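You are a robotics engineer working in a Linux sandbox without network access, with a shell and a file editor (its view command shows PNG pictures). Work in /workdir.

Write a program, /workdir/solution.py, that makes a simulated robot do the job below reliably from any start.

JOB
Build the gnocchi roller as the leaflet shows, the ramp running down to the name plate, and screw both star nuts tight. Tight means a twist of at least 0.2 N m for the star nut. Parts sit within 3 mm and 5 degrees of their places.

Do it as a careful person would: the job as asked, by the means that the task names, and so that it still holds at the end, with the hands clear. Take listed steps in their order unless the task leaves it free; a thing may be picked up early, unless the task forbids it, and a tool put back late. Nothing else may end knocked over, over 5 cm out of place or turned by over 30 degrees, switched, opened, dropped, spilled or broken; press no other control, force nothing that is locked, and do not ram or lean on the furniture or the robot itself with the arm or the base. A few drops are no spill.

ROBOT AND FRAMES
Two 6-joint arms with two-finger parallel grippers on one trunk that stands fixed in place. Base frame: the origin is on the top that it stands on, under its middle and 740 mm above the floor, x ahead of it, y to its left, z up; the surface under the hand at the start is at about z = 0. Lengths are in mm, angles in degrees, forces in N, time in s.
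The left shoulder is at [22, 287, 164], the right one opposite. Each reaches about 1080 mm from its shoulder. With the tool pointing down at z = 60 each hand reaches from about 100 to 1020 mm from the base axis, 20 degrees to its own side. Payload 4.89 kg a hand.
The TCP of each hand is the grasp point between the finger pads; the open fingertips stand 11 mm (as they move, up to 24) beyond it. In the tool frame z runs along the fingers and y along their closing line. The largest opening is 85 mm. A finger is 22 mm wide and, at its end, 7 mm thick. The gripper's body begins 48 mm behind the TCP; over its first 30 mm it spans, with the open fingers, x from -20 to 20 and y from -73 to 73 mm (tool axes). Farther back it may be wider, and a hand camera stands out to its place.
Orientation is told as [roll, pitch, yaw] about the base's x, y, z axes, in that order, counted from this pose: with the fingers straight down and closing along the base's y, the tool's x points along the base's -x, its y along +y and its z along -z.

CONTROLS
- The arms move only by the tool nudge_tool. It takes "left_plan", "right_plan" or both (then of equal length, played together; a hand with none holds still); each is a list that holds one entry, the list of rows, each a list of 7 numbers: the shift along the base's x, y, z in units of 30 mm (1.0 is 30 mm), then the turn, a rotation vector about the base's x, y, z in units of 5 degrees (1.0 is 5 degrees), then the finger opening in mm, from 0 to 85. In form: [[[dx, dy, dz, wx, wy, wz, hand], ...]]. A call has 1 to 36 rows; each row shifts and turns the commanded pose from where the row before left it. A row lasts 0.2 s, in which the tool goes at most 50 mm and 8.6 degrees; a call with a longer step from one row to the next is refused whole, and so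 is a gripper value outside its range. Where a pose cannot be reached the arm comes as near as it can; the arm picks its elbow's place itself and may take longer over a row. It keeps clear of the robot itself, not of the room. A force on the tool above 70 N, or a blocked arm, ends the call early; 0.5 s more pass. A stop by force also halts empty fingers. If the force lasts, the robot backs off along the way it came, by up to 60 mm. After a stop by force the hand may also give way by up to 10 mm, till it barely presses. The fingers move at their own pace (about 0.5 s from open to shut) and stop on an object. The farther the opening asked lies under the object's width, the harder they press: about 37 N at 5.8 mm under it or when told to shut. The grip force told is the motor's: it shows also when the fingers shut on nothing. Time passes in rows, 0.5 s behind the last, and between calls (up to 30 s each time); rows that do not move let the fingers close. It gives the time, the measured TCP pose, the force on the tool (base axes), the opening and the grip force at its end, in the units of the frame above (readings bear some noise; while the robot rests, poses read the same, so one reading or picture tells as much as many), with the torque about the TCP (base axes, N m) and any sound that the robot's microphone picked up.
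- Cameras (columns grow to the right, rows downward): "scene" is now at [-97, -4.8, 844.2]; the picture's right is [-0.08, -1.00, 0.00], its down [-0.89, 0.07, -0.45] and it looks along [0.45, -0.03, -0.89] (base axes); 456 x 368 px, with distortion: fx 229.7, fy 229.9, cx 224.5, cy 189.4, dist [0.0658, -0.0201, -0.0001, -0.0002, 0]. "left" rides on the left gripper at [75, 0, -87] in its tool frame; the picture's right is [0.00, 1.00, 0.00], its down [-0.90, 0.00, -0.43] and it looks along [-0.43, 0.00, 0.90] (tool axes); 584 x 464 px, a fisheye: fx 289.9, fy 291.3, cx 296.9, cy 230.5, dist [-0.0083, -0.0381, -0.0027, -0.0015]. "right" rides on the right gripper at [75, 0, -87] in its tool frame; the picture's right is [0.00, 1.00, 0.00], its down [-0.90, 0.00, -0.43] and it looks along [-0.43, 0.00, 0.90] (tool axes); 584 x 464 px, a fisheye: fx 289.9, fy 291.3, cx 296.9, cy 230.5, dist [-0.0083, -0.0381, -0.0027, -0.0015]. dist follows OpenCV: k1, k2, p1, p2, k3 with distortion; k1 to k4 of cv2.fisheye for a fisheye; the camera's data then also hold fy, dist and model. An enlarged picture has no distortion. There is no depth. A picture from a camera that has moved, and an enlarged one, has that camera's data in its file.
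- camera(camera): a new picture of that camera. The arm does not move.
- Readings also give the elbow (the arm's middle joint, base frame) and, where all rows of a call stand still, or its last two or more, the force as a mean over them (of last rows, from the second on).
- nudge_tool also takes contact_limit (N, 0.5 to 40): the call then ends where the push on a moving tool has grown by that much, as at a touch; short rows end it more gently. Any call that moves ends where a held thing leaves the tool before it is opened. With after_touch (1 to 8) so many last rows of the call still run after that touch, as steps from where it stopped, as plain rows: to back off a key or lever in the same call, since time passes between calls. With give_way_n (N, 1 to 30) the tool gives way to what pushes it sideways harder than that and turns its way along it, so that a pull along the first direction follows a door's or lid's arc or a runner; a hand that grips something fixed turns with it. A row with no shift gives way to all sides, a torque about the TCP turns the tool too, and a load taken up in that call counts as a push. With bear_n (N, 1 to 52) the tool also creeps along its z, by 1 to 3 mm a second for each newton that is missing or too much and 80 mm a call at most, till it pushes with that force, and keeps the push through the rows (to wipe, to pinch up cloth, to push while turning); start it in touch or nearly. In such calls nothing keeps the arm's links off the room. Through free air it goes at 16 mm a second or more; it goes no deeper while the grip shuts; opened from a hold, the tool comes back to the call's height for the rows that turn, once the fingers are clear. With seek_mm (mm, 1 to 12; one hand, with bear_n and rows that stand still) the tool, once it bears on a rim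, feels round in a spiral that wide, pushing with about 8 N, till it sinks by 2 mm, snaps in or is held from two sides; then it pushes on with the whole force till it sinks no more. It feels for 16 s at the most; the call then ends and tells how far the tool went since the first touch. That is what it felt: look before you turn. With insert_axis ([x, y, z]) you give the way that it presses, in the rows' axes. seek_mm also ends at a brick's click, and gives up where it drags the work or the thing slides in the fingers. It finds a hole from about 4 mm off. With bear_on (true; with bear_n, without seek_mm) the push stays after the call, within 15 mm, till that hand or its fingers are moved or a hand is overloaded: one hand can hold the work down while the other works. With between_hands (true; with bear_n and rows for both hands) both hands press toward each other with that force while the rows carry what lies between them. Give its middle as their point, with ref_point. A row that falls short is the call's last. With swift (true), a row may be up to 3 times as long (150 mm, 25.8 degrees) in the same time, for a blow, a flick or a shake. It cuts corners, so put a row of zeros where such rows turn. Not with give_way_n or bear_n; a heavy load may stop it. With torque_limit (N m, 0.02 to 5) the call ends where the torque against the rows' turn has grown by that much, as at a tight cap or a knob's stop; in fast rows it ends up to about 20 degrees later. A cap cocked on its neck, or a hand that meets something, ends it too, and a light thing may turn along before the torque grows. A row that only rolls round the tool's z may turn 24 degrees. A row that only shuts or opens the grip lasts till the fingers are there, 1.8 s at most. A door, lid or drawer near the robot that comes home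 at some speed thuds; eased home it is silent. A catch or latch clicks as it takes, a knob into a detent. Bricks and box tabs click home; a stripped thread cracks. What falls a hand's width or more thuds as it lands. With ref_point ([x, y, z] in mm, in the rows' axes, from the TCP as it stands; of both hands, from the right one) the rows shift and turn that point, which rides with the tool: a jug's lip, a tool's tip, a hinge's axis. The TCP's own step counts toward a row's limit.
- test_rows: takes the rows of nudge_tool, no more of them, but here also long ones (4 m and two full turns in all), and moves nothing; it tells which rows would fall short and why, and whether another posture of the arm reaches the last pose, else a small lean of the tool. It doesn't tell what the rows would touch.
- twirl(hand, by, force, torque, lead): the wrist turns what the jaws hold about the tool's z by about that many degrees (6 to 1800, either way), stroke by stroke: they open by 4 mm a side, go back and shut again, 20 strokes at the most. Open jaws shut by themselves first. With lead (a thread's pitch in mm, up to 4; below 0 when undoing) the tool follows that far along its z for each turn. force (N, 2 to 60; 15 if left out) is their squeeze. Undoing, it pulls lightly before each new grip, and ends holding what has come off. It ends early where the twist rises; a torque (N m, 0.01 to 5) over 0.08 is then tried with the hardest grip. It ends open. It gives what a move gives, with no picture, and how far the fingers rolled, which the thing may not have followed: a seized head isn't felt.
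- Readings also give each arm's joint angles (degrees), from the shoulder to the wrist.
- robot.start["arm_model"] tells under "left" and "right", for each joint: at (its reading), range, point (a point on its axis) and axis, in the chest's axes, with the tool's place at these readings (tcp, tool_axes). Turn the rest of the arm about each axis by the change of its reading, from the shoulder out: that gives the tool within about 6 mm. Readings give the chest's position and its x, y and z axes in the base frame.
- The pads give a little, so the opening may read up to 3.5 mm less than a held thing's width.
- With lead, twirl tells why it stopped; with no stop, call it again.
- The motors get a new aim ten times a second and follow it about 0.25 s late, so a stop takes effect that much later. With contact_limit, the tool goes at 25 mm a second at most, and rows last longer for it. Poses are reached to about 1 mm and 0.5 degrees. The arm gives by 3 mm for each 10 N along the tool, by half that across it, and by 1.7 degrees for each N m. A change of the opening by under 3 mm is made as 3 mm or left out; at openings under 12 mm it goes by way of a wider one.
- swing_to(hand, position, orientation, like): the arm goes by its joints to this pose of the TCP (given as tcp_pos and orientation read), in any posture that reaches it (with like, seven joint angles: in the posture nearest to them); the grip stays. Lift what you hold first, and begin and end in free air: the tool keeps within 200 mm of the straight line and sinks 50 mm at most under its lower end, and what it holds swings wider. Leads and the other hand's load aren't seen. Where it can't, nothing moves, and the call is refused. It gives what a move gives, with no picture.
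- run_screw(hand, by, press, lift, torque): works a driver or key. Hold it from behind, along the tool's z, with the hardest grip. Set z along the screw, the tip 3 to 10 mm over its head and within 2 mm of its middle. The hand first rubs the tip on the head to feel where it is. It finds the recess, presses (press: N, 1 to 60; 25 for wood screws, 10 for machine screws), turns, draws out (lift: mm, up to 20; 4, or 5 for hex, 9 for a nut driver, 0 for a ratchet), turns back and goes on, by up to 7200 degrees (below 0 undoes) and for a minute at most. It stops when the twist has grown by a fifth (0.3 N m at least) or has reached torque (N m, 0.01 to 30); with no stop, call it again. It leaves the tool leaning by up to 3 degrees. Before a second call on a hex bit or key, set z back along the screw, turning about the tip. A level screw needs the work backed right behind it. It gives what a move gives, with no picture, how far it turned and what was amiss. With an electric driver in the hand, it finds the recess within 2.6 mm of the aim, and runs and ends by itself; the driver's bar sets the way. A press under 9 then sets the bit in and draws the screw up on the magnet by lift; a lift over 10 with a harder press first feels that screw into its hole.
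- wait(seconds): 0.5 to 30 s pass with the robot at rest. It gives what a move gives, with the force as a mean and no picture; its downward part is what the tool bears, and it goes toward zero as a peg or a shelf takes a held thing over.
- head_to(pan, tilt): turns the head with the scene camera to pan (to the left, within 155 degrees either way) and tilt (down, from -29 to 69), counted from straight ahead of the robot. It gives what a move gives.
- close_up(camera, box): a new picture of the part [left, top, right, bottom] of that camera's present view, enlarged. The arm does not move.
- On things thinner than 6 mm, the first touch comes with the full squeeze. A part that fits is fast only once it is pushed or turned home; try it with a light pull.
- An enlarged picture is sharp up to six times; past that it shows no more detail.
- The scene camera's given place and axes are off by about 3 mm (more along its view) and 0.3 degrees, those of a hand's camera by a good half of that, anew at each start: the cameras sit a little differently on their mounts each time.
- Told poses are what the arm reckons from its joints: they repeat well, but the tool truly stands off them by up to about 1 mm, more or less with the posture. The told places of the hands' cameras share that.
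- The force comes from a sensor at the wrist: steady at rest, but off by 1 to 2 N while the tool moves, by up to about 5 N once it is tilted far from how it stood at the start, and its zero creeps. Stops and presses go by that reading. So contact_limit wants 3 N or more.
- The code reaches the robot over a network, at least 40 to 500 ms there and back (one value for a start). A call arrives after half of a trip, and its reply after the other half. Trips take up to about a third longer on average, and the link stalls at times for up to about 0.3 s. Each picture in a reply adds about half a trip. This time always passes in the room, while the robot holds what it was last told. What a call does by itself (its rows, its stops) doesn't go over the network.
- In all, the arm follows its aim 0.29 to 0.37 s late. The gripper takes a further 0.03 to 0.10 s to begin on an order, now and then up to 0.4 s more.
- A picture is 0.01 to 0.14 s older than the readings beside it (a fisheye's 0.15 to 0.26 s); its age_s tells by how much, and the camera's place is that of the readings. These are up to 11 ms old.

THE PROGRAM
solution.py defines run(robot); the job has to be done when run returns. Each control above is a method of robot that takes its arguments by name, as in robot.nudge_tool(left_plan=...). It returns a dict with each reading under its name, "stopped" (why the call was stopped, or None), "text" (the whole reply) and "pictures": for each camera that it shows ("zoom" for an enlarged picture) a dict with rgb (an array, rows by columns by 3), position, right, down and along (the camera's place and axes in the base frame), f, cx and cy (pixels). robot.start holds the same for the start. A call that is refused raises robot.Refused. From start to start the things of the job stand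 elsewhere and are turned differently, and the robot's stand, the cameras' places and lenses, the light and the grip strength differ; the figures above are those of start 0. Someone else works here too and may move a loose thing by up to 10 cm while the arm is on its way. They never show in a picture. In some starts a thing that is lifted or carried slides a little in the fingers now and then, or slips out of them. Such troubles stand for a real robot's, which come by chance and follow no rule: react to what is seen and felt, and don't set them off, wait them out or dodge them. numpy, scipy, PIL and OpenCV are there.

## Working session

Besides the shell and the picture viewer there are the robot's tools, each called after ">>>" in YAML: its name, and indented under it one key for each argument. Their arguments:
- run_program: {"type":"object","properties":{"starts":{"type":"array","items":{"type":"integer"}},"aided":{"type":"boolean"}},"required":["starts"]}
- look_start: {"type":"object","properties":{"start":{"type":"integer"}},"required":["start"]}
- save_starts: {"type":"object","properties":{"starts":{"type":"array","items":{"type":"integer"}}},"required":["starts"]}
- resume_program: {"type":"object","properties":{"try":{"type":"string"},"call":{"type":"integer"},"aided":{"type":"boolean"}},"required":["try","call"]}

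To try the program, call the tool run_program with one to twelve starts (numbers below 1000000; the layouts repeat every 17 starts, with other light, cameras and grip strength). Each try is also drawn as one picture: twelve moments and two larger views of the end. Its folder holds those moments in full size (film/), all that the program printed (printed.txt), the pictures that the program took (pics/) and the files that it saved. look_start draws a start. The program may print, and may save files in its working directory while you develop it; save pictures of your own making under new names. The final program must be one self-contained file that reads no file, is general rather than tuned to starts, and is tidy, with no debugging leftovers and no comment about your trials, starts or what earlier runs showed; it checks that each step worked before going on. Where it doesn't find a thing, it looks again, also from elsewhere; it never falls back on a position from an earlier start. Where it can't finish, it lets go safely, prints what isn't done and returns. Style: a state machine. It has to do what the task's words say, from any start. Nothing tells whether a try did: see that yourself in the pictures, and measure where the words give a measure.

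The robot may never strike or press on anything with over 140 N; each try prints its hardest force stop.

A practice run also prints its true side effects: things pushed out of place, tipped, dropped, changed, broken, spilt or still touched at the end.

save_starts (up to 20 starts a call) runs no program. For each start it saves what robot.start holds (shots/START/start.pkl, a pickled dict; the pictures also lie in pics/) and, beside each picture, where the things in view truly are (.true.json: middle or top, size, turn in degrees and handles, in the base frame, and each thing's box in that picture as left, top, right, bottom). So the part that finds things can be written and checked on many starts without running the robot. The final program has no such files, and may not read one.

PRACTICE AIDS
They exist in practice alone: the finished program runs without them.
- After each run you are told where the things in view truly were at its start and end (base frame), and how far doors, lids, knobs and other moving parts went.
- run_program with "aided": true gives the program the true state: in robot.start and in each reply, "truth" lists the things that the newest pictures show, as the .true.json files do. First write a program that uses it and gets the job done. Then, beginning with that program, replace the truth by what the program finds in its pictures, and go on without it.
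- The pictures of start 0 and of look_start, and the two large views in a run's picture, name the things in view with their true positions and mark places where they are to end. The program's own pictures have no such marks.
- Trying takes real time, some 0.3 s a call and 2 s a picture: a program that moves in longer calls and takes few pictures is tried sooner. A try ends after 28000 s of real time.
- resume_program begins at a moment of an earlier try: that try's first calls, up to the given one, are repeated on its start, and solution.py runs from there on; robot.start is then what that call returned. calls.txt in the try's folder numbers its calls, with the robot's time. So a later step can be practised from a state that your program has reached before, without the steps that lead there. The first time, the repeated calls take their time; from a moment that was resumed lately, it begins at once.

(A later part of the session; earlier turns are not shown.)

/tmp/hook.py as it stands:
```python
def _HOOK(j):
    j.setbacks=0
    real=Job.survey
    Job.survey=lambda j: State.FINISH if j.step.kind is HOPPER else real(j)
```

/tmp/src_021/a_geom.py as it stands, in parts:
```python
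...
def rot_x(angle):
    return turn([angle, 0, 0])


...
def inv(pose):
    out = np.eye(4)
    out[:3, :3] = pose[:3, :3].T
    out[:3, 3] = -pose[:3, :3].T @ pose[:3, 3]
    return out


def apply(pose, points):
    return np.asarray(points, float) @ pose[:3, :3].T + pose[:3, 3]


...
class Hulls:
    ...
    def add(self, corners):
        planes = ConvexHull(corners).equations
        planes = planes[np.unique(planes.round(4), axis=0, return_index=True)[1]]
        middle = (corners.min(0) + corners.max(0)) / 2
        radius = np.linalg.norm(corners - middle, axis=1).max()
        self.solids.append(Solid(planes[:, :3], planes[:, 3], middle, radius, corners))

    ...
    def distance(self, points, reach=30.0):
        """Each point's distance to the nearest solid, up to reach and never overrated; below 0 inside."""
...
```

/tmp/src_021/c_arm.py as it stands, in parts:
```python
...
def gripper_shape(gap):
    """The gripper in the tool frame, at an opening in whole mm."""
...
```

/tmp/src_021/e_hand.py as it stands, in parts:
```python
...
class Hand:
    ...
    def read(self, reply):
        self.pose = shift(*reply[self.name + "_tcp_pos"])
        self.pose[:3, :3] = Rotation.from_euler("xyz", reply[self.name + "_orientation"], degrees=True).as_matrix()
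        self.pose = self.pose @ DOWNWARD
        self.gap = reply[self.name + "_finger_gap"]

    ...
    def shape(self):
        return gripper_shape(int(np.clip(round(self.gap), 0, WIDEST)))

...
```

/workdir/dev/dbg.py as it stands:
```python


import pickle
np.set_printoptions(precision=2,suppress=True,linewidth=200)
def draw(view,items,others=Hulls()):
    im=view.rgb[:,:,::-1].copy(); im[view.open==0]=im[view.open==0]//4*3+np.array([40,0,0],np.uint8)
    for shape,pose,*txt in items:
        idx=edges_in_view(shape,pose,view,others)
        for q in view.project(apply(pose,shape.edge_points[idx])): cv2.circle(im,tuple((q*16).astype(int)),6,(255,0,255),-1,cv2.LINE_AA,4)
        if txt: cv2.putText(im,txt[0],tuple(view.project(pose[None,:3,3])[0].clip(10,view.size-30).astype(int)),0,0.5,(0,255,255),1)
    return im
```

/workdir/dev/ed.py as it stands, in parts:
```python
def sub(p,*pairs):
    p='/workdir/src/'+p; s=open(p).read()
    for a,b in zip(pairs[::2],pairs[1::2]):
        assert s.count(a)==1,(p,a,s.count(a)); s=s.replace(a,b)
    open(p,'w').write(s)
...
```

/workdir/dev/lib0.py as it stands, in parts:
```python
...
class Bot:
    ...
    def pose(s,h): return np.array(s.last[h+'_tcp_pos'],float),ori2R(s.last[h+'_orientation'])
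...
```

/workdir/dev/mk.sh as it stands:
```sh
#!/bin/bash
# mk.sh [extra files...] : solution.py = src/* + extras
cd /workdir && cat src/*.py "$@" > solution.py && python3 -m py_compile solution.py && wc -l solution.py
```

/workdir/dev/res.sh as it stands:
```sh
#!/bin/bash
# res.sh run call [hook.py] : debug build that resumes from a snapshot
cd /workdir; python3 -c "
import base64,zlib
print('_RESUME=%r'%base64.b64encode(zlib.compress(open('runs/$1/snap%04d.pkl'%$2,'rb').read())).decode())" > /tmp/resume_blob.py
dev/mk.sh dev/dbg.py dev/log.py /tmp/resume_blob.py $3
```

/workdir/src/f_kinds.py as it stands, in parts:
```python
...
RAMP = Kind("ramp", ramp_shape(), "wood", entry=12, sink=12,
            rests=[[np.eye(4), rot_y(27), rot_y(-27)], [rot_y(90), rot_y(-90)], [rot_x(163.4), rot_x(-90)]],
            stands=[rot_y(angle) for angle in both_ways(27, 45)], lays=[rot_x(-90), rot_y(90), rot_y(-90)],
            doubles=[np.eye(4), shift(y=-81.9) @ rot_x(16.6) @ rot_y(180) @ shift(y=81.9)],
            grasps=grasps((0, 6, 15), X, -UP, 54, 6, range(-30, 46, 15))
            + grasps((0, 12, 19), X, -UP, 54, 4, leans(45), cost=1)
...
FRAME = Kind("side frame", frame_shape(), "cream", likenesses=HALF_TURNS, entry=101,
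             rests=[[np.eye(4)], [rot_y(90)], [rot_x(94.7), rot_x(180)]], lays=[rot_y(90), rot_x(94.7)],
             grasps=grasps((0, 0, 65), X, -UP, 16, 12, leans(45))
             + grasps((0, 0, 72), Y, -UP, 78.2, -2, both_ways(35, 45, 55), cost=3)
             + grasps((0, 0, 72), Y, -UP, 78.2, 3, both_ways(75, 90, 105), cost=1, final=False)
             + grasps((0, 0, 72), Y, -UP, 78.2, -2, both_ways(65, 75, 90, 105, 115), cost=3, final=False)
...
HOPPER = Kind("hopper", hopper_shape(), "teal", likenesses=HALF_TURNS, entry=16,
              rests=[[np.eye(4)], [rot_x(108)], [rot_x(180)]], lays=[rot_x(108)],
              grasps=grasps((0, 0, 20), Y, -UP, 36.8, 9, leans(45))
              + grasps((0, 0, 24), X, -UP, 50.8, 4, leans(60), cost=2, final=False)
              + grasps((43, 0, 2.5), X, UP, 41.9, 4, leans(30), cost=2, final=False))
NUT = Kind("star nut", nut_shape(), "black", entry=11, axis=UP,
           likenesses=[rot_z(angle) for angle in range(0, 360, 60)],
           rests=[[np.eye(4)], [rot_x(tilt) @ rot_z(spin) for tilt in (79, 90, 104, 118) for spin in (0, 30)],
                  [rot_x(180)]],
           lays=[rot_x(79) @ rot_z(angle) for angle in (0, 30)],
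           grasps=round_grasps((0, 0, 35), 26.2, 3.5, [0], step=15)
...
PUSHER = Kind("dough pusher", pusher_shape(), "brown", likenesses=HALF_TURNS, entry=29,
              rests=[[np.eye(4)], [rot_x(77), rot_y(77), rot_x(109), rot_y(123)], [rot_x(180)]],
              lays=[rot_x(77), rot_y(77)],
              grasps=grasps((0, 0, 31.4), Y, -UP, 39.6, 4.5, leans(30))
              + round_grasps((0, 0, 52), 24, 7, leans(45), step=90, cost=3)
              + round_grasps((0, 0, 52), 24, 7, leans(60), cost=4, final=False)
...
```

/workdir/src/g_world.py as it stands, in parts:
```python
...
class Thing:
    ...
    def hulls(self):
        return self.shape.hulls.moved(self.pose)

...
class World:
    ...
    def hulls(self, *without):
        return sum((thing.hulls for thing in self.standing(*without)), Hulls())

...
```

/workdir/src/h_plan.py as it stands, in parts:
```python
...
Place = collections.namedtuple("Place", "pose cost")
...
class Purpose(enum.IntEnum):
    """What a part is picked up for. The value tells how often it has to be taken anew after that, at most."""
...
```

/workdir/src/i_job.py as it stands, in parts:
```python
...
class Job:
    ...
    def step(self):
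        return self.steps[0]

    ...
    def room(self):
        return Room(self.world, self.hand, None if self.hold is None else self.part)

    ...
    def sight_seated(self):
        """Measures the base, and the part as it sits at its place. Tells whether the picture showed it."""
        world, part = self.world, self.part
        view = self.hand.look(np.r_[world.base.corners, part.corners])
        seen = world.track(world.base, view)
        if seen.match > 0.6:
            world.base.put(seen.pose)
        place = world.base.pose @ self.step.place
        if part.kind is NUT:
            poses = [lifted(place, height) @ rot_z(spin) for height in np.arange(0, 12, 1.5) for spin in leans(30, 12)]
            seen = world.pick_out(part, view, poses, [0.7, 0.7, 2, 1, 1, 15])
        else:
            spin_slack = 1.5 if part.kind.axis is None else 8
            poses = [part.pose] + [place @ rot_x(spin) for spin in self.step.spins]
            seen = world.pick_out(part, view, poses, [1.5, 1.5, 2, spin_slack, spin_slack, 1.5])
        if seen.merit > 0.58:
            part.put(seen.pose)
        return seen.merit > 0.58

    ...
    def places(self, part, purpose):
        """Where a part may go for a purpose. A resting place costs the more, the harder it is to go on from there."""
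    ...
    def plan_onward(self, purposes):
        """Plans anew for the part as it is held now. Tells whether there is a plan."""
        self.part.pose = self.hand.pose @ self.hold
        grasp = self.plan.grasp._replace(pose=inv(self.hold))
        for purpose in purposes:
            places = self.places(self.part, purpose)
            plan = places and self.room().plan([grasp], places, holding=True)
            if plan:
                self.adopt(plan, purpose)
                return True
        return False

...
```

```bash
cd /workdir && export OMP_NUM_THREADS=1 OPENBLAS_NUM_THREADS=1 && python3 - <<'EOF'
exec(open('/workdir/dev/ed.py').read())
sub('i_job.py',
"""            poses = [part.pose] + [place @ rot_x(spin) for spin in self.step.spins]
""",
"""            poses = [part.pose] + [place @ rot_x(spin) @ way for spin in self.step.spins for way in part.kind.doubles]
""",
"""        \"\"\"Plans anew for the part as it is held now. Tells whether there is a plan.\"\"\"
""",
"""        \"\"\"Plans anew for the part as it is held now; the last resort is to put it back. Tells whether it could.\"\"\"
""",
"""            places = self.places(self.part, purpose)
            plan = places and self.room().plan([grasp], places, holding=True)
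""",
"""            places = self.places(self.part, purpose) + [Place(self.part.taken_from[-1], 30)] * (purpose is Purpose.MOVE)
            plan = places and self.room().plan([grasp], places, holding=True)
""")
EOF
awk 'length>120 {print FILENAME": "FNR}' src/*.py; cat dev/common.py; cat dev/t_plan.py; cat dev/stress.py; cat dev/log.py
```

```text
import pickle,time,glob,sys,os,json
for f in sorted(glob.glob('/workdir/src/*.py'))+['/workdir/dev/dbg.py']: exec(compile(open(f).read(),f,'exec'))
KIND={'gnocchi roller base':BASE,'ridged ramp':RAMP,'side frame':FRAME,'plain roller':PLAIN_ROLLER,'crank roller':CRANK_ROLLER,'hopper':HOPPER,'dough pusher':PUSHER,'star nut':NUT,'gnocchi roller leaflet':LEAFLET,'side frame board':FRAME_BOARD,'roller board':ROLLER_BOARD}
MOUNT=shift(*CAMERA_PLACE)@rot_y(-CAMERA_TILT)@rot_z(90)
def mkview(pics,arms,hand=None):
    cam=Camera.__new__(Camera); cam.correction=np.eye(4); cam.table_tint=np.array([0.18,0.33]); v=View(pics,cam)
    for h in (HANDS if hand is None else (hand,)):
        T=shift(330,260 if h=='left' else -260,580)@DOWNWARD if hand is None else v.told@inv(MOUNT)
        v.mask([apply(T,s.corners) for s in gripper_shape(85).in_view.solids],1.5 if hand else 8)
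        if not hand:
            ball=unit(np.array(list(itertools.product((-1,0,1),repeat=3))))
            v.mask([np.r_[a[0]+ball*rr,b[0]+ball*rr] for a,b,rr in arms[h].posture(T[None])[2]],10)
    if not hand: v.mask([s.corners for s in MAST.shape.hulls.solids],8)
    cam.balance(v)
    return v
def loadviews(d):
    out,am,chest=pickle.load(open(d+'/survey.pkl','rb')); arms={h:Arm(am[h],np.array(chest)) for h in HANDS}
    views=[('scene',mkview([p for tag,p,r in out if tag=='tile'],arms))]
    for i,(tag,p,r) in enumerate(out):
        if tag in('wide','near'):
            h='right' if i<11 else 'left'; views.append((h,mkview([p],arms,h)))
    return views
exec(open('/workdir/dev/common.py').read())
TR=pickle.load(open('/workdir/dev/layouts.pkl','rb'))
class Stub:
    class Refused(Exception): pass
    def __init__(s,n): s.start=pickle.load(open('/workdir/shots/%s/start.pkl'%n,'rb'))
    def test_rows(s,**k):
        rows=np.array(list(k.values())[0][0]); s.most=max(getattr(s,'most',0),len(rows)); return {'text':'every row is in reach'}
def setup(d):
    j=Job(Stub(d.split('start')[1])); w=j.world; j.calibrated=True
    for h in j.body.hands: h.pose=PARKS[h.name]
    for n,p in TR[d]:
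        t=next(t for t in [w.base,w.leaflet,*w.boards,*w.parts] if t.kind is KIND[n] and t.pose is None); t.pose=p
    return j,w
lean=lambda T: round(angle_between(T[:3,2],-UP))
if __name__=='__main__':
  for d in sorted(TR):
    if len(sys.argv)>1 and d.split('start')[1] not in sys.argv[1:]: continue
    j,w=setup(d); print('==',d[-7:]); tries=0
    while j.steps:
        t0=time.time()
        p,pu=j.best_plan(j.body.hands,*j.tasks()); final=pu is Purpose.MOUNT
        if not p or tries>3:
            print('  !! no plan',j.step.name,[(c.pose[:3,3],angle_between(c.pose[:3,2],UP)) for c in j.candidates()]); c=j.candidates()[0]; c.pose=w.base.pose@j.step.place; w.mount(c); j.steps.pop(0); tries=0; continue
        r=Room(w,p.hand,p.part,1.0); G=p.part.pose@p.grasp.pose; T=p.place@p.grasp.pose; ag,roll=r.arm_gaps(np.array([G,T])); ag=np.minimum(ag,r.arm_gaps(backed(np.array([G,T]),50))[0])
        rt=r.route(G,T,inv(p.grasp.pose))
        print('  %-8s %s %s c%.1f lean %d>%d open %d/%d fc %.1f/%.1f arm %d/%d roll %d>%d z%s %.1fs'%(p.part.kind.name[:8],pu.name[:2],p.hand.name[0],p.cost-DETOURS[pu]*(1+p.part.handled),lean(G),lean(T),p.opening-p.grasp.width,p.release-p.grasp.width,r.fingers(G,p.grasp).cost,r.fingers(T,p.grasp).cost,*ag.clip(-99,99),*roll,[int(q[2,3]-G[2,3]) for q in rt[:-1:2]],time.time()-t0),flush=True)
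        p.part.taken_from.append(p.part.pose); p.part.pose=p.place; tries+=1
        if pu is Purpose.LAY and p.part.kind is NUT and abs(p.place[2,2])<0.01: p.part.pose=lifted(p.place@shift(z=28)@rot_x(-11)@shift(z=-28),0)
        if final: w.mount(p.part); j.steps.pop(0); tries=0


# practice only: lets each part fall once, somewhere on its way
_DROPPED=set(); _SEED=0; _SHARE=1.0
@wrapm(Job,'carry')
def _(old,j):
    hand=j.hand; rng=np.random.default_rng([_SEED,len(j.steps),int(abs(j.robot.start['left_tcp_pos'][1])*10)])
    if j.step.name in _DROPPED or j.purpose is not Purpose.MOUNT or rng.random()>_SHARE: return old(j)
    _DROPPED.add(j.step.name)
    hand.feel(lifted(hand.pose,22),20,step=5)
    stops=j.room().route(hand.pose,j.room().above(j.plan.place@inv(j.hold),j.hold),j.hold)
    if stops is None: return old(j)
    poses=[hand.pose,*hand.sweep([hand.pose,*stops])]; k=int(np.clip((0.25+0.75*rng.random())*len(poses),2,min(32,len(poses)-1)))
    rows=rows_through(poses[:k+1],hand.opening); rows[-1][6]=min(85.0,j.plan.grasp.width+25); rows+=[[0.0]*6+[rows[-1][6]]]*2
    j.body.call('nudge_tool',**{hand.name+'_plan':[rows]}); hand.trail+=poses[:k+1]; hand.opening=rows[-1][6]
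    log('    DROP',j.step.name,'row',k,'of',len(poses),f1(hand.pose[:3,3]))
    if hand.pose[2,3]<j.room().above(hand.pose,headroom=10)[2,3]: hand.feel(lifted(hand.pose,40),20,step=8)
    hand.grip(j.plan.grasp.width-SQUEEZE); raise Setback('dropped on purpose')


import traceback, time as _time, os
_L=open('log.txt','w',buffering=1); _J=[None]; _T=[0.0]; _N=[0]; _TRUTH={}
def log(*a): print(*a,file=_L)
def f1(v): return '['+' '.join('%.1f'%x for x in np.ravel(v))+']'
def ps(p): return 'None' if p is None else '%s tilt%.0f yaw%.0f'%(f1(p[:3,3]),angle_between(p[:3,2],UP),heading(p[:2,0]))
def shot(tag,view,items,others=Hulls()):
    _N[0]+=1; cv2.imwrite('d%03d_%s.jpg'%(_N[0],tag.replace(' ','')),draw(view,items,others),[1,88]); return 'd%03d'%_N[0]
def wrapm(cls,name):
    def deco(f):
        old=getattr(cls,name); setattr(cls,name,lambda self,*a,**k: f(old,self,*a,**k))
    return deco
@wrapm(Body,'call')
def _(old,s,control,**k):
    r=old(s,control,**k); _T[0]=r['time']
    extra={a:b for a,b in r.items() if not a.startswith(('left_','right_','chest','head')) and a not in('text','truth','pictures','time','stopped') and 'joints allow' not in a and not a.startswith('stopped')}
    if r['stopped'] or extra:
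        h=_J[0].hand
        log('    !',control,(r['stopped'] or '').replace('the force on the tool changed by as much as was asked','touch').replace('stopped in ','').split(';')[0][:90],extra or '',*((f1(h.pose[:3,3]),'F',f1(r[h.name+'_wrist_force']),'T',r[h.name+'_torque'],'gap',h.gap) if h else ()))
    return r
for _s in State:
    if _s.value:
        def _mk(s):
            @wrapm(Job,s.value)
            def _(old,j):
                _J[0]=j; log('%s t=%.0f cpu=%.0f wall=%s call~%d %s'%(s.name,_T[0],_time.process_time(),_time.strftime('%H:%M:%S'),_C[0],j.steps[0].name if j.steps else ''))
                pickle.dump(snapshot(j,s),open('snap%04d.pkl'%_C[0],'wb'))
                try: return old(j)
                except Setback as e: log('  SETBACK',e); raise
                except Exception: log(traceback.format_exc()); raise
                finally:
                    if s.name=='CALIBRATE': log('  corr',*[f1(untwist(c.correction)*[1,1,1,10,10,10]) for c in(j.body.camera,*[h.camera for h in j.body.hands])],'base',ps(j.world.base.pose))
                    if s.name=='GRASP': log('  gap',j.hand.gap)
        _mk(_s)
_C=[0]; _M=[]; _S=[None]; _RESUME=None; _HOOK=None
class Counting:
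    def __init__(s,robot,start): s.r,s.start,s.Refused=robot,start,robot.Refused
    def __getattr__(s,n):
        def call(**k):
            _C[0]+=1; return getattr(s.r,n)(**k)
        return call
def snapshot(j,state):
    w=j.world; p=j.plan; ix=lambda t: w.parts.index(t) if t in w.parts else None
    return dict(things=[(t.kind.name,t.pose,t.clarity) for t in(w.base,w.leaflet,*w.boards,*w.parts)],handled=[t.taken_from for t in w.parts],refuted=w.refuted,mounted=list(_M),steps=len(j.steps),
        cams=[(c.correction,c.table_tint) for c in(j.body.camera,*[h.camera for h in j.body.hands])],hands=[(h.pose,h.gap,h.opening) for h in j.body.hands],eye=j.body.eye,trails=[(h.trail,h.shunned) for h in j.body.hands],
        hand=j.hand and j.hand.name,part=ix(j.part),plan=p and (p.cost,p.hand.name,ix(p.part),tuple(p.grasp),p.place,p.opening,p.release),purpose=j.purpose.name,state=state.name,call=_C[0],start=_S[0],
        plain={k:v for k,v in vars(j).items() if k not in('robot','body','world','steps','hand','part','plan','purpose','start')},hold=j.hold)
def restore(robot,s):
    st=dict(s['start']); st['pictures']={k:dict(p,rgb=np.zeros(p['rgb'],np.uint8)) for k,p in st['pictures'].items()}
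    j=Job(Counting(robot,st)); w=j.world; KN={k.name:k for k in globals().values() if isinstance(k,Kind)}; _C[0]=s['call']; _S[0]=s['start']
    w.parts=[Thing(KN[n]) for n,p,c in s['things'][4:]]
    for t,(n,p,c) in zip((w.base,w.leaflet,*w.boards,*w.parts),s['things']): t.pose,t.clarity=p,c
    for t,h in zip(w.parts,s['handled']): t.taken_from=[np.eye(4)]*h if isinstance(h,int) else list(h)
    w.refuted=s.get('refuted',[])
    for n,p in s['mounted']: w.base.shape=w.base.shape.carrying(KN[n].shape,p); _M.append((n,p))
    j.steps=STEPS[len(STEPS)-s['steps']:]; H={h.name:h for h in j.body.hands}
    for c,(a,b) in zip((j.body.camera,*[h.camera for h in j.body.hands]),s['cams']): c.correction,c.table_tint=a,b
    for h,(a,b,c) in zip(j.body.hands,s['hands']): h.pose,h.gap,h.opening=a,b,c
    for h,t in zip(j.body.hands,s.get("trails",())): h.trail,h.shunned=t
    j.body.eye=s['eye']; j.hand=H.get(s['hand']); j.part=None if s['part'] is None else w.parts[s['part']]; j.purpose=Purpose[s['purpose']]; vars(j).update(s['plain'])
    p=s['plan']
    if p: j.plan=Plan(p[0],H[p[1]],None if p[2] is None else w.parts[p[2]],Grasp(*(p[3]+(85.0,))[:6]),*p[4:])
    return j
def run(robot):
    if _RESUME:
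        import base64,zlib
        s=pickle.loads(zlib.decompress(base64.b64decode(_RESUME))); j=restore(robot,s); first=[State[s['state']]]; real=j.start
        if _HOOK: first[0]=_HOOK(j) or first[0]
        j.start=lambda: first.pop() if first else real()
        return j.run()
    _S[0]={k:v for k,v in robot.start.items() if k!='pictures'}; _S[0]['pictures']={k:dict(p,rgb=p['rgb'].shape) for k,p in robot.start['pictures'].items()}
    Job(Counting(robot,robot.start)).run()
@wrapm(World,'mount')
def _(old,w,t):
    _M.append((t.kind.name,inv(w.base.pose)@t.pose)); old(w,t)
@wrapm(Job,'adopt')
def _(old,j,p,pu):
    old(j,p,pu); G=p.part.pose@p.grasp.pose; T=p.place@p.grasp.pose
    log('  plan',pu.name,p.hand.name,'c%.1f'%p.cost,'w',p.grasp.width,'open',p.opening,p.release,'lean %.0f>%.0f'%(angle_between(G[:3,2],-UP),angle_between(T[:3,2],-UP)),'from',ps(p.part.pose),'to',ps(p.place))
_V=[None]
@wrapm(Camera,'zoom')
def _(old,c,boxes):
    _V[0]=old(c,boxes); return _V[0]
def scene_shot(w,v,tag):
    n=shot(tag,v,[(t.shape,t.pose,'%s %.2f'%(t.kind.name,t.clarity)) for t in w.standing(w.mast)])
    log('  ',n,'missing',[t.kind.name for t in(w.base,w.leaflet,*w.boards,*w.parts) if t.pose is None])
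@wrapm(World,'take_stock')
def _(old,w,v,**k):
    old(w,v,**k); scene_shot(w,v,'stock')
@wrapm(World,'note')
def _(old,w,t,s):
    if s.pose is not None and(t.pose is None or t.kind.apart(t.pose,s.pose)>6): log('   note',t.kind.name,ps(s.pose),'m%.2f'%s.merit,'' if t.pose is None else 'moved %.0f'%t.kind.apart(t.pose,s.pose))
    old(w,t,s)
@wrapm(Job,'expect')
def _(old,j,t,v,*a):
    p=t.pose
    try: old(j,t,v,*a)
    finally:
        o=j.world.hulls(t); s=judge(t.shape,t.pose,v,o)
        log('   see',shot('see'+t.kind.name[:5],v,[(t.shape,t.pose)],o),t.kind.name,'d',f1(np.r_[(t.pose-p)[:3,3],rotvec(t.pose@inv(p))]),'m%.2f e%.2f c%.2f s%.2f'%(s.merit,s.edges,s.colour,s.seen))
@wrapm(Job,'measure_hold')
def _(old,j,v):
    h=j.hold; old(j,v); s=judge(j.part.shape,j.part.pose,v,Hulls()); m=j.part.shape.middle
    log('   hold',shot('hold',v,[(j.part.shape,j.part.pose)]),f1(np.r_[apply(j.hold,m)-apply(h,m),rotvec(j.hold@inv(h))]),'m%.2f e%.2f c%.2f s%.2f'%(s.merit,s.edges,s.colour,s.seen),'gap',j.hand.gap)
@wrapm(Job,'sight_seat')
def _(old,j):
    b=j.world.base; p=b.pose; g=old(j); o=j.world.hulls(b); s=judge(b.shape,b.pose,_V[0],o)
    log('   base',shot('base',_V[0],[(b.shape,b.pose)],o),f1(untwist(inv(p)@b.pose)),'m%.2f s%.2f'%(s.merit,s.seen),'to go',f1(np.r_[(g-j.hand.pose)[:3,3],rotvec(g@inv(j.hand.pose))])); j._goal=g
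    return g
@wrapm(Job,'sight_seated')
def _(old,j):
    b=j.world.base; p=b.pose; r=old(j); o=j.world.hulls(j.part); s=judge(j.part.shape,j.part.pose,_V[0],o)
    log('   seated',shot('seated',_V[0],[(j.part.shape,j.part.pose)],o),r,'off',f1(j.offset(j.part)),'m%.2f s%.2f'%(s.merit,s.seen),'base',f1(untwist(inv(p)@b.pose)))
    return r
@wrapm(Hand,'feel')
def _(old,h,target,force,**k):
    r=old(h,target,force,**k)
    if r: log('    feel short by',f1((h.pose-target)[:3,3]))
    return r
@wrapm(Hand,'reaches')
def _(old,h,stops):
    r=old(h,stops)
    if not r: log('    unreachable',h.name,ps(stops[-1]))
    return r
```

```bash
cd /workdir && cat src/b_shapes.py && cat dev/t_fall.py
```

```text
# ---------------------------------------------------------------- the things of the job

ALONG_X = rot_y(90)
SIDEWAYS = np.array([[0, 0, 1, 0], [1, 0, 0, 0], [0, 1, 0, 0], [0, 0, 0, 1.0]])
BOARD_TOP, BASE_TOP, ROD_TOP = 16.0, 20.0, 121.0
ROD_X, ROD_Y, SLOT_Y = 49.0, 15.0, 18.5


def base_shape():
    """The name plate is on the side toward -y."""
    shape = Shape()
    shape.prism(rectangle(80, 75), 0, BASE_TOP, "teal")
    for y in (5, -45):
        shape.bore(4.75, 0, y, BASE_TOP)
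    rods = [shift(side * ROD_X, ROD_Y) for side in (-1, 1)]
    for place in rods:
        shape.cone(3, 3, BASE_TOP, 106, "steel", place, rims=(False, True))
        shape.cone(3, 3, 106, ROD_TOP - 1, "steel", place, rims=(False, False))
        shape.cone(3, 2, ROD_TOP - 1, ROD_TOP, "steel", place, rims=(False, True))
    shape.emphasis = 0.2
    for place, x in itertools.product(rods, (-11, 11)):
        shape.prism(rectangle(2, 34) + [x, 0], BASE_TOP, BASE_TOP + 3, "teal", place, rims=(False, True))
    return shape.finish()


def ramp_shape():
    """The low end is toward -y; the pegs hang under z = 0."""
    shape = Shape()
    shape.prism(np.array([(-55, 0), (55, 0), (55, 36), (39, 36), (-55, 8.0)]), -27, 27, "wood", SIDEWAYS)
    for y in (-25, 25):
        shape.cone(4, 4, -12, 0, "steel", shift(y=y), rims=(True, False))
    return shape.finish()


def frame_shape():
    shape = Shape()
    near, far = SLOT_Y - 5.6, SLOT_Y + 5.6
    half = [(45, 0), (38, 85), (far + 2.3, 85), (far, 81), (far, 60), (near, 60), (near, 81), (near - 2.3, 85)]
    outline = np.array(half + [(-y, z) for y, z in half[::-1]], float)
    shape.prism(outline, -8, 8, "cream", SIDEWAYS, solid=False)
    shape.core(np.array([(-45, 0), (45, 0), (40, 60), (-40, 60.0)]), -8, 8, "cream", SIDEWAYS)
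    shape.core(np.r_[[(-near, 59), (near, 59)], outline[6:10]], -8, 8, "cream", SIDEWAYS)
    for place in (SIDEWAYS, rot_z(180) @ SIDEWAYS):
        shape.core(np.r_[[(far, 59), (40, 59)], outline[1:4]], -8, 8, "cream", place)
    shape.bore(3.75, 0, 0, 85)
    return shape.finish()


def roller_shape(crank):
    """The axle runs along x; a crank sits at its +x end and hangs toward -z."""
    shape = Shape()
    shape.cone(17.8, 17.8, -39, 39, "wood", ALONG_X)
    for place, end in ((ALONG_X, 88 if crank else 81), (rot_z(180) @ ALONG_X, 81)):
        shape.cone(5, 5, 39, 60.6, "steel", place, rims=(False, False))
        shape.cone(8.9, 8.9, 60.6, end, "steel", place)
    if crank:
        shape.prism(rectangle(6, 29) + [0, -22.6], 88, 93, "steel", SIDEWAYS)
        place = shift(z=-45.2) @ ALONG_X
        shape.cone(6, 8, 94, 99, "red", place, rims=(False, False))
        shape.cone(8, 8, 99, 128, "red", place, rims=(False, False))
        shape.cone(8, 5.5, 128, 132, "red", place, rims=(False, True))
    return shape.finish()


def hopper_shape():
    shape = Shape()
    for low, high, outer in ((0, 5, rectangle(63.9, 27.9)), (5, 34, rectangle(25.4, 18.4))):
        inner = rectangle(22, 15)
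        shape.prism(outer, low, high, "teal", solid=False)
        for i in range(4):
            shape.core(np.array([outer[i - 1], outer[i], inner[i], inner[i - 1]]), low, high, "teal")
    for z in (0, 34):
        shape.loop(level(rectangle(22, 15), z))
    for x, z in itertools.product((-ROD_X, ROD_X), (0, 5)):
        shape.bore(4.5, x, 0, z)
    return shape.finish()


def nut_shape():
    shape = Shape()
    shape.cone(7.5, 7.5, 0, 28, "steel", rims=(True, False))
    ring = circle(1, 36)
    star = ring * (12.48 + 0.98 * np.cos(6 * np.arctan2(ring[:, 1], ring[:, 0])))[:, None]
    shape.prism(star, 28, 42, "black", smooth=True, solid=False)
    shape.core(circle(11.6), 28, 42, "black")
    return shape.finish(spacing=1.0, skin_spacing=2.5)


def pusher_shape():
    shape = Shape()
    shape.loft(level(rectangle(19.5, 12), 0), level(rectangle(21, 14), 3.2), "brown")
    shape.prism(rectangle(21, 14), 3.2, 29, "brown", rims=(False, False))
    shape.prism(rectangle(27, 19.8), 29, 33.8, "brown")
    shape.cone(7.6, 7.6, 33.8, 40.6, "brown", rims=(True, False))
    shape.lathe([(7.6, 40.6), (12.2, 47), (11.7, 57.1), (9.2, 60.5)], "brown")
    return shape.finish(skin_spacing=3.0)


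def board_shape(pegs=()):
    shape = Shape()
    shape.prism(rectangle(110, 135), 0, BOARD_TOP, "board")
    for x, y in pegs:
        shape.core(circle(3, 8) + [x, y], BOARD_TOP, 38, "board")
    return shape.finish(spacing=4.0, skin_spacing=10.0)


def leaflet_shape():
    """A card that leans toward +y on a foot with two struts."""
    shape = Shape()
    shape.prism(np.array([(-97, 3), (-93, 1), (59, 262), (55, 265.0)]), -210, 210, "paper", SIDEWAYS)
    shape.prism(rectangle(210, 95) + [0, 3], 0, 4, "paper", rims=(False, True))
    for x in (-126, 126):
        shape.core(np.array([(-88, 4), (88, 4), (20, 190.0)]), x - 2, x + 2, "paper", SIDEWAYS)
    return shape.finish(spacing=6.0, skin_spacing=12.0)


def mast_shape():
    shape = Shape()
    shape.cone(52, 52, 0, 20, "black")
    shape.prism(rectangle(45, 26) + [22, 0], 20, 200, "black")
    shape.loft(level(circle(24, 12), 150), level(circle(24, 12) - [140, 0], 760), "black", smooth=True)
    return shape.finish(spacing=15.0, skin_spacing=15.0)
# planner on parts that have come to rest at random: t_fall.py seed count [kinds]
_a=__import__('sys').argv[:]; __name__='x'
exec(open('/workdir/dev/t_plan.py').read())
def ps(p): return '%s tilt%.0f yaw%.0f'%(p[:3,3].round(),angle_between(p[:3,2],UP),heading(p[:2,0]))
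def scene(seed,only=None):
    rng=np.random.default_rng(seed); d=sorted(TR)[rng.integers(len(TR))]; j,w=setup(d)
    n=rng.choice([i for i,s in enumerate(STEPS) if not only or s.kind.name[:3] in only])
    for _ in range(n):
        c=j.candidates()[0]; c.pose=w.base.pose@j.step.place@rot_x(50*(c.kind is CRANK_ROLLER)); w.mount(c); j.steps.pop(0)
    part=j.candidates()[0]
    for other in j.candidates()[1:]: w.parts.remove(other) if rng.random()<2 else 0
    a,b=part.middle,apply(w.base.pose,j.step.place[:3,3]); H=w.hulls(part); rel=w.relief(part); rests=part.kind.rests_to(3)
    if part.kind is NUT: rests=[np.eye(4),rot_x(79),rot_x(79)@rot_z(30),rot_x(79)@rot_z(15),rot_x(180)]
    k=rng.integers(len(rests))
    for _ in range(2000):
        xy=a+rng.random()*(b-a)+rng.normal(0,45,3); pose=rot_z(rng.random()*360)@rests[k]
        pose=shift(*(xy-apply(pose,part.shape.middle))*[1,1,0])@pose; P=apply(pose,part.shape.points); lo=P[:,2].min()
        feet=P[P[:,2]<lo+3]; g=rel.under(feet)
        if np.ptp(g)>0.1 or g[0]>21: continue
        pose=lifted(pose,g[0]-lo); P=apply(pose,part.shape.points)
        if H.distance(P[P[:,2]>g[0]+3]).min()>0.5 and (part.shape.hulls.moved(pose).distance(np.concatenate([apply(t.pose,t.shape.points) for t in w.standing(part)])).min()>-0.5): break
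    else: return None
    part.taken_from=[part.pose]; part.pose=pose
    return j,w,part,d,k,g[0]
if __name__=='x' and len(_a)>2 and 't_fall' in _a[0]:
  for seed in (eval(_a[1]) if ',' in _a[1] else range(int(_a[1]),int(_a[1])+int(_a[2]))):
    s=scene(seed,_a[3:])
    if not s: continue
    j,w,part,d,k,g=s; line=[]; t0=time.time(); start=ps(part.pose); ok=False
    for tries in range(7):
        p,pu=j.best_plan(j.body.hands,*j.tasks())
        if not p: p,pu=j.best_plan(j.body.hands,w.beside(part),ASIDE)
        if not p:
            rooms=[Room(w,h,part,1.0) for h in j.body.hands]; pl=sliding_places(w,part,rooms); dr=min(filter(None,[r.drag(pl) for r in rooms]),key=lambda d:d.cost,default=None)
            if not dr: line.append('nodrag%d'%len(pl)); break
            line.append('DRAG%.0f/%.0fmm/%.0fdeg'%(dr.cost,np.linalg.norm(dr.way),lean(dr.pose))); part.taken_from.append(part.pose); part.pose=shift(*dr.way)@part.pose; continue
        line.append('%s%s%.0f'%('' if p.part is part else '*',pu.name[:3],p.cost-DETOURS[pu]*(1+p.part.handled))); p.part.taken_from.append(p.part.pose); p.part.pose=p.place
        if p.part.kind is RAMP and 40<angle_between(p.place[:3,2],UP)<50:
            q=min((p.place@rot_y(a) for a in(18,-18)),key=lambda q:angle_between(q[:3,2],UP)); p.part.pose=lifted(q,apply(p.place,RAMP.shape.points)[:,2].min()-apply(q,RAMP.shape.points)[:,2].min())
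        if pu is Purpose.MOUNT: ok=True; break
    print('ok  ' if ok else 'FAIL',seed,d[-7:],part.kind.name[:6],'rest',k,'on %.0f'%g,start,*line,'%.0fs'%(time.time()-t0),flush=True)
```

```bash
cd /workdir && export OMP_NUM_THREADS=1 OPENBLAS_NUM_THREADS=1 && dev/mk.sh && (python3 dev/t_stock.py > /tmp/t_stock.txt 2>&1 &) ; cat > /tmp/gr.py <<'EOF'
exec(open('/workdir/dev/common.py').read())
for k in (RAMP,FRAME,HOPPER,PUSHER,NUT):
    seen=set()
    for g in k.grasps:
        gs=gripper_shape(round(min(g.width+6,g.widest)))
        d=min(k.shape.hulls.distance(apply(g.pose,gs.points)).min(), gs.hulls.distance(apply(inv(g.pose),k.shape.points)).min())
        if d<1.0:
            key=(tuple(g.point),round(d,0))
            if key not in seen: print(k.name,g.point,g.width,g.pose[:3,2].round(2),round(d,1),g.final)
            seen.add(key)
EOF
python3 /tmp/gr.py; timeout 550 python3 dev/t_plan.py > /tmp/t_plan.txt 2>&1; grep -c . /tmp/t_plan.txt; grep -E "no plan|==" /tmp/t_plan.txt | tr '\n' ' '
```

```text
2464 solution.py
hopper [43.   0.   2.5] 41.9 [0.   0.5  0.87] 0.7 False
179
== _start0 == _start1 == start10 == start11 == start13 == start15 == start16 == _start2 == _start3 == _start4 == _start5 == _start6 == _start7 == _start8 == _start9 
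```

```bash
cd /workdir && grep -vE " MO " /tmp/t_plan.txt | head -50; sleep 200; cat /tmp/t_stock.txt
```

```text
== _start0
  star nut ST l c6.8 lean 37>53 open 11/17 fc 1.1/0.0 arm 99/86 roll 25>-22 z[27, 32, 39, 45, 48, 48, 47] 2.3s
== _start1
  star nut ST r c5.6 lean 35>35 open 17/17 fc 0.0/0.0 arm 20/33 roll -16>-6 z[27, 27, 27, 27] 4.7s
  star nut ST r c8.3 lean 37>53 open 4/17 fc 2.0/0.0 arm 99/99 roll -62>49 z[28, 30, 35, 36, 42, 46, 48, 48] 2.6s
== start10
  star nut LA l c7.6 lean 34>11 open 18/18 fc 0.0/0.2 arm 99/99 roll -71>-22 z[32, 31, 26, 20] 37.9s
  star nut ST l c5.2 lean 26>53 open 17/17 fc 0.0/0.0 arm 99/99 roll -27>38 z[28, 32, 37, 42, 44, 44, 43] 4.9s
== start11
  dough pu ST l c3.0 lean 1>0 open 18/18 fc 0.0/0.0 arm 99/99 roll 72>46 z[29, 114, 126, 126, 130, 130, 93, 27, 27] 9.9s
  hopper   ST l c7.7 lean 30>30 open 18/18 fc 0.0/0.0 arm 29/99 roll -8>79 z[53, 85, 88, 106, 133, 137, 138, 139, 139, 139, 135, 47, 29] 1.3s
  star nut ST l c6.7 lean 25>60 open 17/17 fc 0.0/0.0 arm 32/99 roll 70>3 z[28, 33, 143, 170, 179, 179, 168, 151, 112, 85] 2.2s
== start13
  star nut LA l c6.2 lean 8>11 open 18/18 fc 0.0/0.0 arm 99/99 roll 10>5 z[27, 26, 25] 31.4s
  star nut ST l c5.4 lean 20>60 open 17/17 fc 0.0/0.0 arm 99/31 roll 0>-25 z[32, 40, 44, 45, 44] 2.1s
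== start15
  dough pu ST l c4.8 lean 15>15 open 18/18 fc 0.0/0.0 arm 99/99 roll -14>-26 z[91, 79, 79] 9.3s
  star nut ST l c8.3 lean 26>53 open 4/17 fc 2.4/0.0 arm 99/99 roll -5>79 z[69, 85, 91, 127, 152, 152, 128, 83] 4.9s
  star nut LA l c6.7 lean 11>11 open 18/18 fc 0.0/0.0 arm 99/99 roll -43>-77 z[26, 26, 26] 25.6s
  star nut ST l c6.3 lean 20>60 open 17/17 fc 0.0/0.0 arm 34/52 roll 112>74 z[32, 41, 44, 44, 44] 3.2s
== start16
  star nut ST r c5.3 lean 35>35 open 17/17 fc 0.0/0.0 arm 22/33 roll -17>10 z[27, 27, 27, 27, 27] 4.6s
  star nut ST r c7.8 lean 37>53 open 17/17 fc 1.3/0.0 arm 99/99 roll -62>59 z[27, 30, 35, 36, 38, 43, 46, 47, 46] 2.6s
== _start2
== _start3
  star nut LA l c7.2 lean 11>11 open 18/18 fc 0.2/0.3 arm 27/41 roll -21>-78 z[43, 43, 43, 43] 23.7s
  star nut ST r c5.8 lean 26>53 open 17/17 fc 0.0/0.0 arm 27/29 roll 56>46 z[32, 41, 46, 47, 46] 3.7s
== _start4
  star nut LA l c8.7 lean 39>11 open 18/18 fc 0.6/0.0 arm 32/99 roll 3>81 z[44, 44, 43, 38] 21.8s
  star nut ST l c5.1 lean 34>45 open 17/17 fc 0.0/0.0 arm 43/41 roll 60>92 z[33, 44, 49, 49, 48] 3.2s
== _start5
  dough pu ST r c2.7 lean 0>0 open 18/18 fc 0.0/0.0 arm 42/99 roll -33>-7 z[103, 148, 148, 148, 148, 148, 74, 44, 44] 8.5s
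  star nut ST l c6.4 lean 18>60 open 17/17 fc 0.0/0.0 arm 29/31 roll -3>16 z[130, 130, 130, 130, 130, 141, 141] 2.9s
== _start6
  star nut ST r c8.0 lean 30>60 open 17/17 fc 1.2/0.0 arm 39/36 roll -24>-16 z[62, 75, 81, 81, 77, 77, 77, 51, 46] 2.7s
== _start7
  star nut LA r c6.3 lean 1>11 open 18/18 fc 0.0/0.1 arm 44/99 roll -39>52 z[26, 26, 26, 25, 24] 26.4s
  star nut ST r c5.2 lean 34>45 open 17/17 fc 0.1/0.0 arm 43/41 roll 29>-52 z[28, 33, 53, 53, 53, 53, 69] 3.7s
  dough pu ST l c10.4 lean 37>45 open 18/18 fc 0.4/0.0 arm 34/99 roll 100>22 z[87, 73, 73, 73, 72] 36.4s
== _start8
  star nut LA l c8.9 lean 26>11 open 12/18 fc 1.2/0.3 arm 43/99 roll -57>-21 z[55, 42, 37, 32] 27.9s
  star nut ST l c7.5 lean 23>60 open 7/17 fc 1.4/0.0 arm 36/42 roll 33>-69 z[62, 63, 61, 57, 57, 57, 57, 57, 56] 3.4s
  star nut ST l c5.8 lean 34>45 open 17/17 fc 0.4/0.0 arm 99/99 roll -10>-122 z[57, 48, 48, 48, 48, 47] 3.5s
== _start9
            leaf brd brd ramp fr  fr  pl  cr  hop nut nut push
013_start22  81   0   0  87  70  75  79  76  86  73  80  78  34s
013_start23  76   0   0  93  71  74  81  68  85  73* 69  81  34s
013_start27  68   0   0  90  68  55  80  77  86  69* 81  76  32s
013_start28  64   0   0  86  71  71  78  75  81  73  79  78  29s
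014_start21  55   0   0* 89  70  67  79* 80* 87  81* 84  79  36s
014_start24  81   0   0  88  74  73  82  77  85  74  80  73  32s
014_start25  76   0   0  86  75  70  75  76  86  77  69  77  35s
014_start26  70   0   0  90  65  52  75  77  83  68  69  77  33s
014_start30  68   0   0  90  77  57  77  77  83  75  64  75  43s
014_start32  77   0   0  90  77  82  80  78  90  71  79* 78  28s
014_start34  71*  0   0  75* 70  56  82  79  80  72* 76  75  28s
014_start35  79   0   0  93  73  75  73  77  78  72  79  76  24s
014_start44  68   0   0* 89  66  50  77* 76  79  74* 66* 74* 43s
015_start37  82   0   0  93  76  77  78  78  87  83  78  78  31s
015_start41  80   0   0  88  73  74  80  67  83  69  76  74  31s
015_start42  79   0   0  86  74  73  77  74  84  79  58  79  38s
015_start46  72   0   0  91  75  76  78  77  83  67* 77  78  35s
015_start47  70   0   0  91  71  56  81  81  86  74  79  78  35s
015_start48  80   0   0  91  75  68  81  69  89  78  61  76  43s
015_start51  71*  0   0  92  73  54  81  79  87  67  80  77  33s
015_start61  68   0   0  90  71  56  80  78  78  77  62  72  45s
019_start36  77   0   0  83  86  80  75  77  79  70  76  71  35s
019_start39  58   0   0  91  75  77  81  77  89  76  82  79  33s
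019_start40  85   0   0  92  74  76  81  73  88  74  73  81  34s
019_start45  77   0   0  92  76  75  82  77  85  74  82  79  29s
019_start49  76   0   0  84  74  83  80  76  85  74  64  73  34s
019_start50  73   0*  0* 89* 69* 73* 77* 76* 81  78  66* 83  42s
019_start68  68*  0   0  90  65  57  79  77  81  67  82  73  33s
019_start78  72   0   0  88  72  57  80  80  83  68  81  76  34s
```

```bash
cd /workdir && cat dev/t_stock.py | tail -25; ls runs | tail -30; cat dev/lg.sh; grep -nE "^[A-Z]|SETBACK" runs/019_start40/log.txt | tail -42 | cut -c1-150; ls runs/019_start40/snap* | tail -30 | tr '\n' ' '
```

```text
        def close_up(s,**k): return {'pictures':{'zoom':pic(next(files))}}
    b=Body(R()); b.eye=s['eye']
    for c,(a,t) in zip((b.camera,*[h.camera for h in b.hands]),s['cams']): c.correction,c.table_tint=a,t
    for h in b.hands: h.pose=PARKS[h.name]
    return b.survey()
def first(run):
    for c in calls(run):
        s=pickle.load(open('/workdir/runs/%s/snap%04d.pkl'%(run,c),'rb'))
        if s['state'] in('CHOOSE','FIND') and s['plain']['calibrated']: return c,s
def one(run):
    c,s=first(run); v=head_view(run,c,s); w=World(); w.base.pose=s['things'][0][1]; t0=time.process_time(); w.take_stock(v)
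    old=[(n,p) for n,p,_ in s['things'] if p is not None]
    out=[]
    for t in (w.leaflet,*w.boards,*w.parts):
        if t.pose is None: out.append(' -- '); continue
        same=any(n==t.kind.name and t.kind.apart(t.pose,p)<12 for n,p in old)
        out.append('%3.0f%s'%(100*t.clarity,' ' if same else '*'))
    cv2.imwrite('/tmp/stock_%s.jpg'%run,draw(v,[(t.shape,t.pose,'%s %.2f'%(t.kind.name,t.clarity)) for t in w.standing(w.mast)]))
    return '%s %s %.0fs'%(run,''.join(out),time.process_time()-t0)
if __name__=='__main__':
    runs=[d.split('/')[-2] for p in (sys.argv[1:] or ['01[3459]*']) for d in sorted(glob.glob('/workdir/runs/%s/snap0000.pkl'%p))]
    runs=[r for r in runs if first(r)]
    print(' '*12+'leaf brd brd ramp fr  fr  pl  cr  hop nut nut push')
    with Pool(2) as P:
        for r in P.imap(one,runs): print(r,flush=True)
014_start35
014_start44
015_start37
015_start41
015_start42
015_start46
015_start47
015_start48
015_start51
015_start61
016_start61
017_start61
018_start61
019_start36
019_start39
019_start40
019_start45
019_start49
019_start50
019_start68
019_start78
020_start40
021_start21
021_start23
021_start27
021_start29
021_start31
021_start34
021_start36
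021_start50
#!/bin/bash
# lg.sh run from-pattern count
sed -e "s/{'stopped in row.*} \[/[/" -e 's/the force on the tool changed by as much as was asked[^[]*/touch /' /workdir/runs/$1/log.txt | grep -v "missing \[\]" | sed -n "/$2/,\$p" | head -n ${3:-40} | cut -c1-190
168:CHOOSE t=550 cpu=175 wall=12:30:13 call~291 second side frame
170:APPROACH t=550 cpu=177 wall=12:30:26 call~295 second side frame
175:GRASP t=568 cpu=178 wall=12:30:46 call~300 second side frame
181:  SETBACK the fingers did not get round the part: stopped in row 12 (left hand): the force on the tool changed by as much as was asked; the comman
183:RECOVER t=577 cpu=178 wall=12:31:02 call~304 second side frame
186:SURVEY t=583 cpu=178 wall=12:31:14 call~306 second side frame
189:CHOOSE t=588 cpu=181 wall=12:31:38 call~316 second side frame
191:APPROACH t=588 cpu=182 wall=12:31:50 call~320 second side frame
196:CHOOSE t=606 cpu=184 wall=12:32:08 call~324 second side frame
198:CHOOSE t=615 cpu=185 wall=12:32:23 call~327 second side frame
200:APPROACH t=615 cpu=186 wall=12:32:30 call~331 second side frame
205:GRASP t=626 cpu=188 wall=12:32:50 call~336 second side frame
210:  SETBACK the fingers did not get round the part: stopped in row 12 (right hand): the force on the tool changed by as much as was asked; the comma
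212:RECOVER t=634 cpu=188 wall=12:33:02 call~339 second side frame
215:SURVEY t=639 cpu=188 wall=12:33:12 call~341 second side frame
218:CHOOSE t=644 cpu=191 wall=12:33:37 call~351 second side frame
220:APPROACH t=644 cpu=192 wall=12:33:51 call~355 second side frame
225:CHOOSE t=663 cpu=194 wall=12:34:09 call~359 second side frame
227:CHOOSE t=671 cpu=195 wall=12:34:25 call~362 second side frame
229:APPROACH t=671 cpu=197 wall=12:34:32 call~366 second side frame
234:GRASP t=682 cpu=197 wall=12:34:52 call~371 second side frame
242:  SETBACK the fingers did not get round the part: stopped in row 13 (right hand): the force on the tool changed by as much as was asked; the comma
244:RECOVER t=695 cpu=197 wall=12:35:13 call~377 second side frame
247:SURVEY t=700 cpu=197 wall=12:35:23 call~379 second side frame
250:CHOOSE t=705 cpu=200 wall=12:35:46 call~389 second side frame
252:APPROACH t=705 cpu=202 wall=12:35:57 call~393 second side frame
257:CHOOSE t=723 cpu=203 wall=12:36:15 call~397 second side frame
259:CHOOSE t=732 cpu=204 wall=12:36:31 call~400 second side frame
261:APPROACH t=732 cpu=206 wall=12:36:38 call~404 second side frame
266:GRASP t=742 cpu=207 wall=12:36:58 call~409 second side frame
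272:  SETBACK the fingers did not get round the part: stopped in row 12 (left hand): the force on the tool changed by as much as was asked; the comman
274:RECOVER t=752 cpu=207 wall=12:37:13 call~413 second side frame
277:SURVEY t=757 cpu=207 wall=12:37:24 call~415 second side frame
280:CHOOSE t=762 cpu=209 wall=12:37:46 call~425 second side frame
282:APPROACH t=762 cpu=211 wall=12:37:55 call~429 second side frame
287:GRASP t=779 cpu=212 wall=12:38:12 call~434 second side frame
295:  SETBACK the fingers did not get round the part: stopped in row 12 (left hand): the force on the tool changed by as much as was asked; the comman
297:RECOVER t=792 cpu=212 wall=12:38:34 call~440 second side frame
300:SURVEY t=797 cpu=212 wall=12:38:45 call~442 second side frame
303:CHOOSE t=802 cpu=214 wall=12:39:04 call~452 second side frame
305:APPROACH t=802 cpu=215 wall=12:39:14 call~456 second side frame
310:GIVE_UP t=820 cpu=216 wall=12:39:31 call~460 second side frame
runs/019_start40/snap0324.pkl runs/019_start40/snap0327.pkl runs/019_start40/snap0331.pkl runs/019_start40/snap0336.pkl runs/019_start40/snap0339.pkl runs/019_start40/snap0341.pkl runs/019_start40/snap0351.pkl runs/019_start40/snap0355.pkl runs/019_start40/snap0359.pkl runs/019_start40/snap0362.pkl runs/019_start40/snap0366.pkl runs/019_start40/snap0371.pkl runs/019_start40/snap0377.pkl runs/019_start40/snap0379.pkl runs/019_start40/snap0389.pkl runs/019_start40/snap0393.pkl runs/019_start40/snap0397.pkl runs/019_start40/snap0400.pkl runs/019_start40/snap0404.pkl runs/019_start40/snap0409.pkl runs/019_start40/snap0413.pkl runs/019_start40/snap0415.pkl runs/019_start40/snap0425.pkl runs/019_start40/snap0429.pkl runs/019_start40/snap0434.pkl runs/019_start40/snap0440.pkl runs/019_start40/snap0442.pkl runs/019_start40/snap0452.pkl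 runs/019_start40/snap0456.pkl runs/019_start40/snap0460.pkl 
```

```bash
cd /workdir && grep -nE "^[A-Z]|SETBACK|note" runs/019_start40/log.txt | sed -n 18,40p | cut -c1-150; dev/res.sh 019_start40 208
```

```text
27:GRASP t=108 cpu=48 wall=12:12:26 call~47 ramp
29:CARRY t=120 cpu=48 wall=12:12:44 call~52 ramp
31:  SETBACK stopped in row 6 (right hand): the held thing left the tool; the commanded pose is now the measured one
32:RECOVER t=124 cpu=48 wall=12:12:55 call~54 ramp
33:SURVEY t=130 cpu=48 wall=12:13:04 call~56 ramp
34:   note ramp [392.4 -180.8 14.5] tilt0 yaw-90 m0.93 moved 101
36:CHOOSE t=134 cpu=55 wall=12:13:30 call~66 ramp
38:APPROACH t=134 cpu=55 wall=12:13:44 call~70 ramp
41:GRASP t=159 cpu=60 wall=12:14:15 call~75 ramp
43:CARRY t=170 cpu=60 wall=12:14:35 call~80 ramp
44:INSERT t=184 cpu=60 wall=12:15:09 call~83 ramp
49:RELEASE t=202 cpu=61 wall=12:15:56 call~92 ramp
50:VERIFY t=208 cpu=61 wall=12:16:07 call~94 ramp
52:SURVEY t=208 cpu=61 wall=12:16:09 call~95 first side frame
54:CHOOSE t=216 cpu=64 wall=12:16:39 call~105 first side frame
56:APPROACH t=216 cpu=65 wall=12:16:51 call~113 first side frame
59:GRASP t=238 cpu=69 wall=12:17:19 call~118 first side frame
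61:CARRY t=251 cpu=70 wall=12:17:42 call~124 first side frame
62:INSERT t=258 cpu=70 wall=12:18:04 call~126 first side frame
69:RELEASE t=280 cpu=70 wall=12:19:17 call~136 first side frame
70:VERIFY t=286 cpu=70 wall=12:19:27 call~138 first side frame
72:SURVEY t=286 cpu=71 wall=12:19:29 call~139 second side frame
74:CHOOSE t=291 cpu=74 wall=12:19:54 call~149 second side frame
2601 solution.py
```

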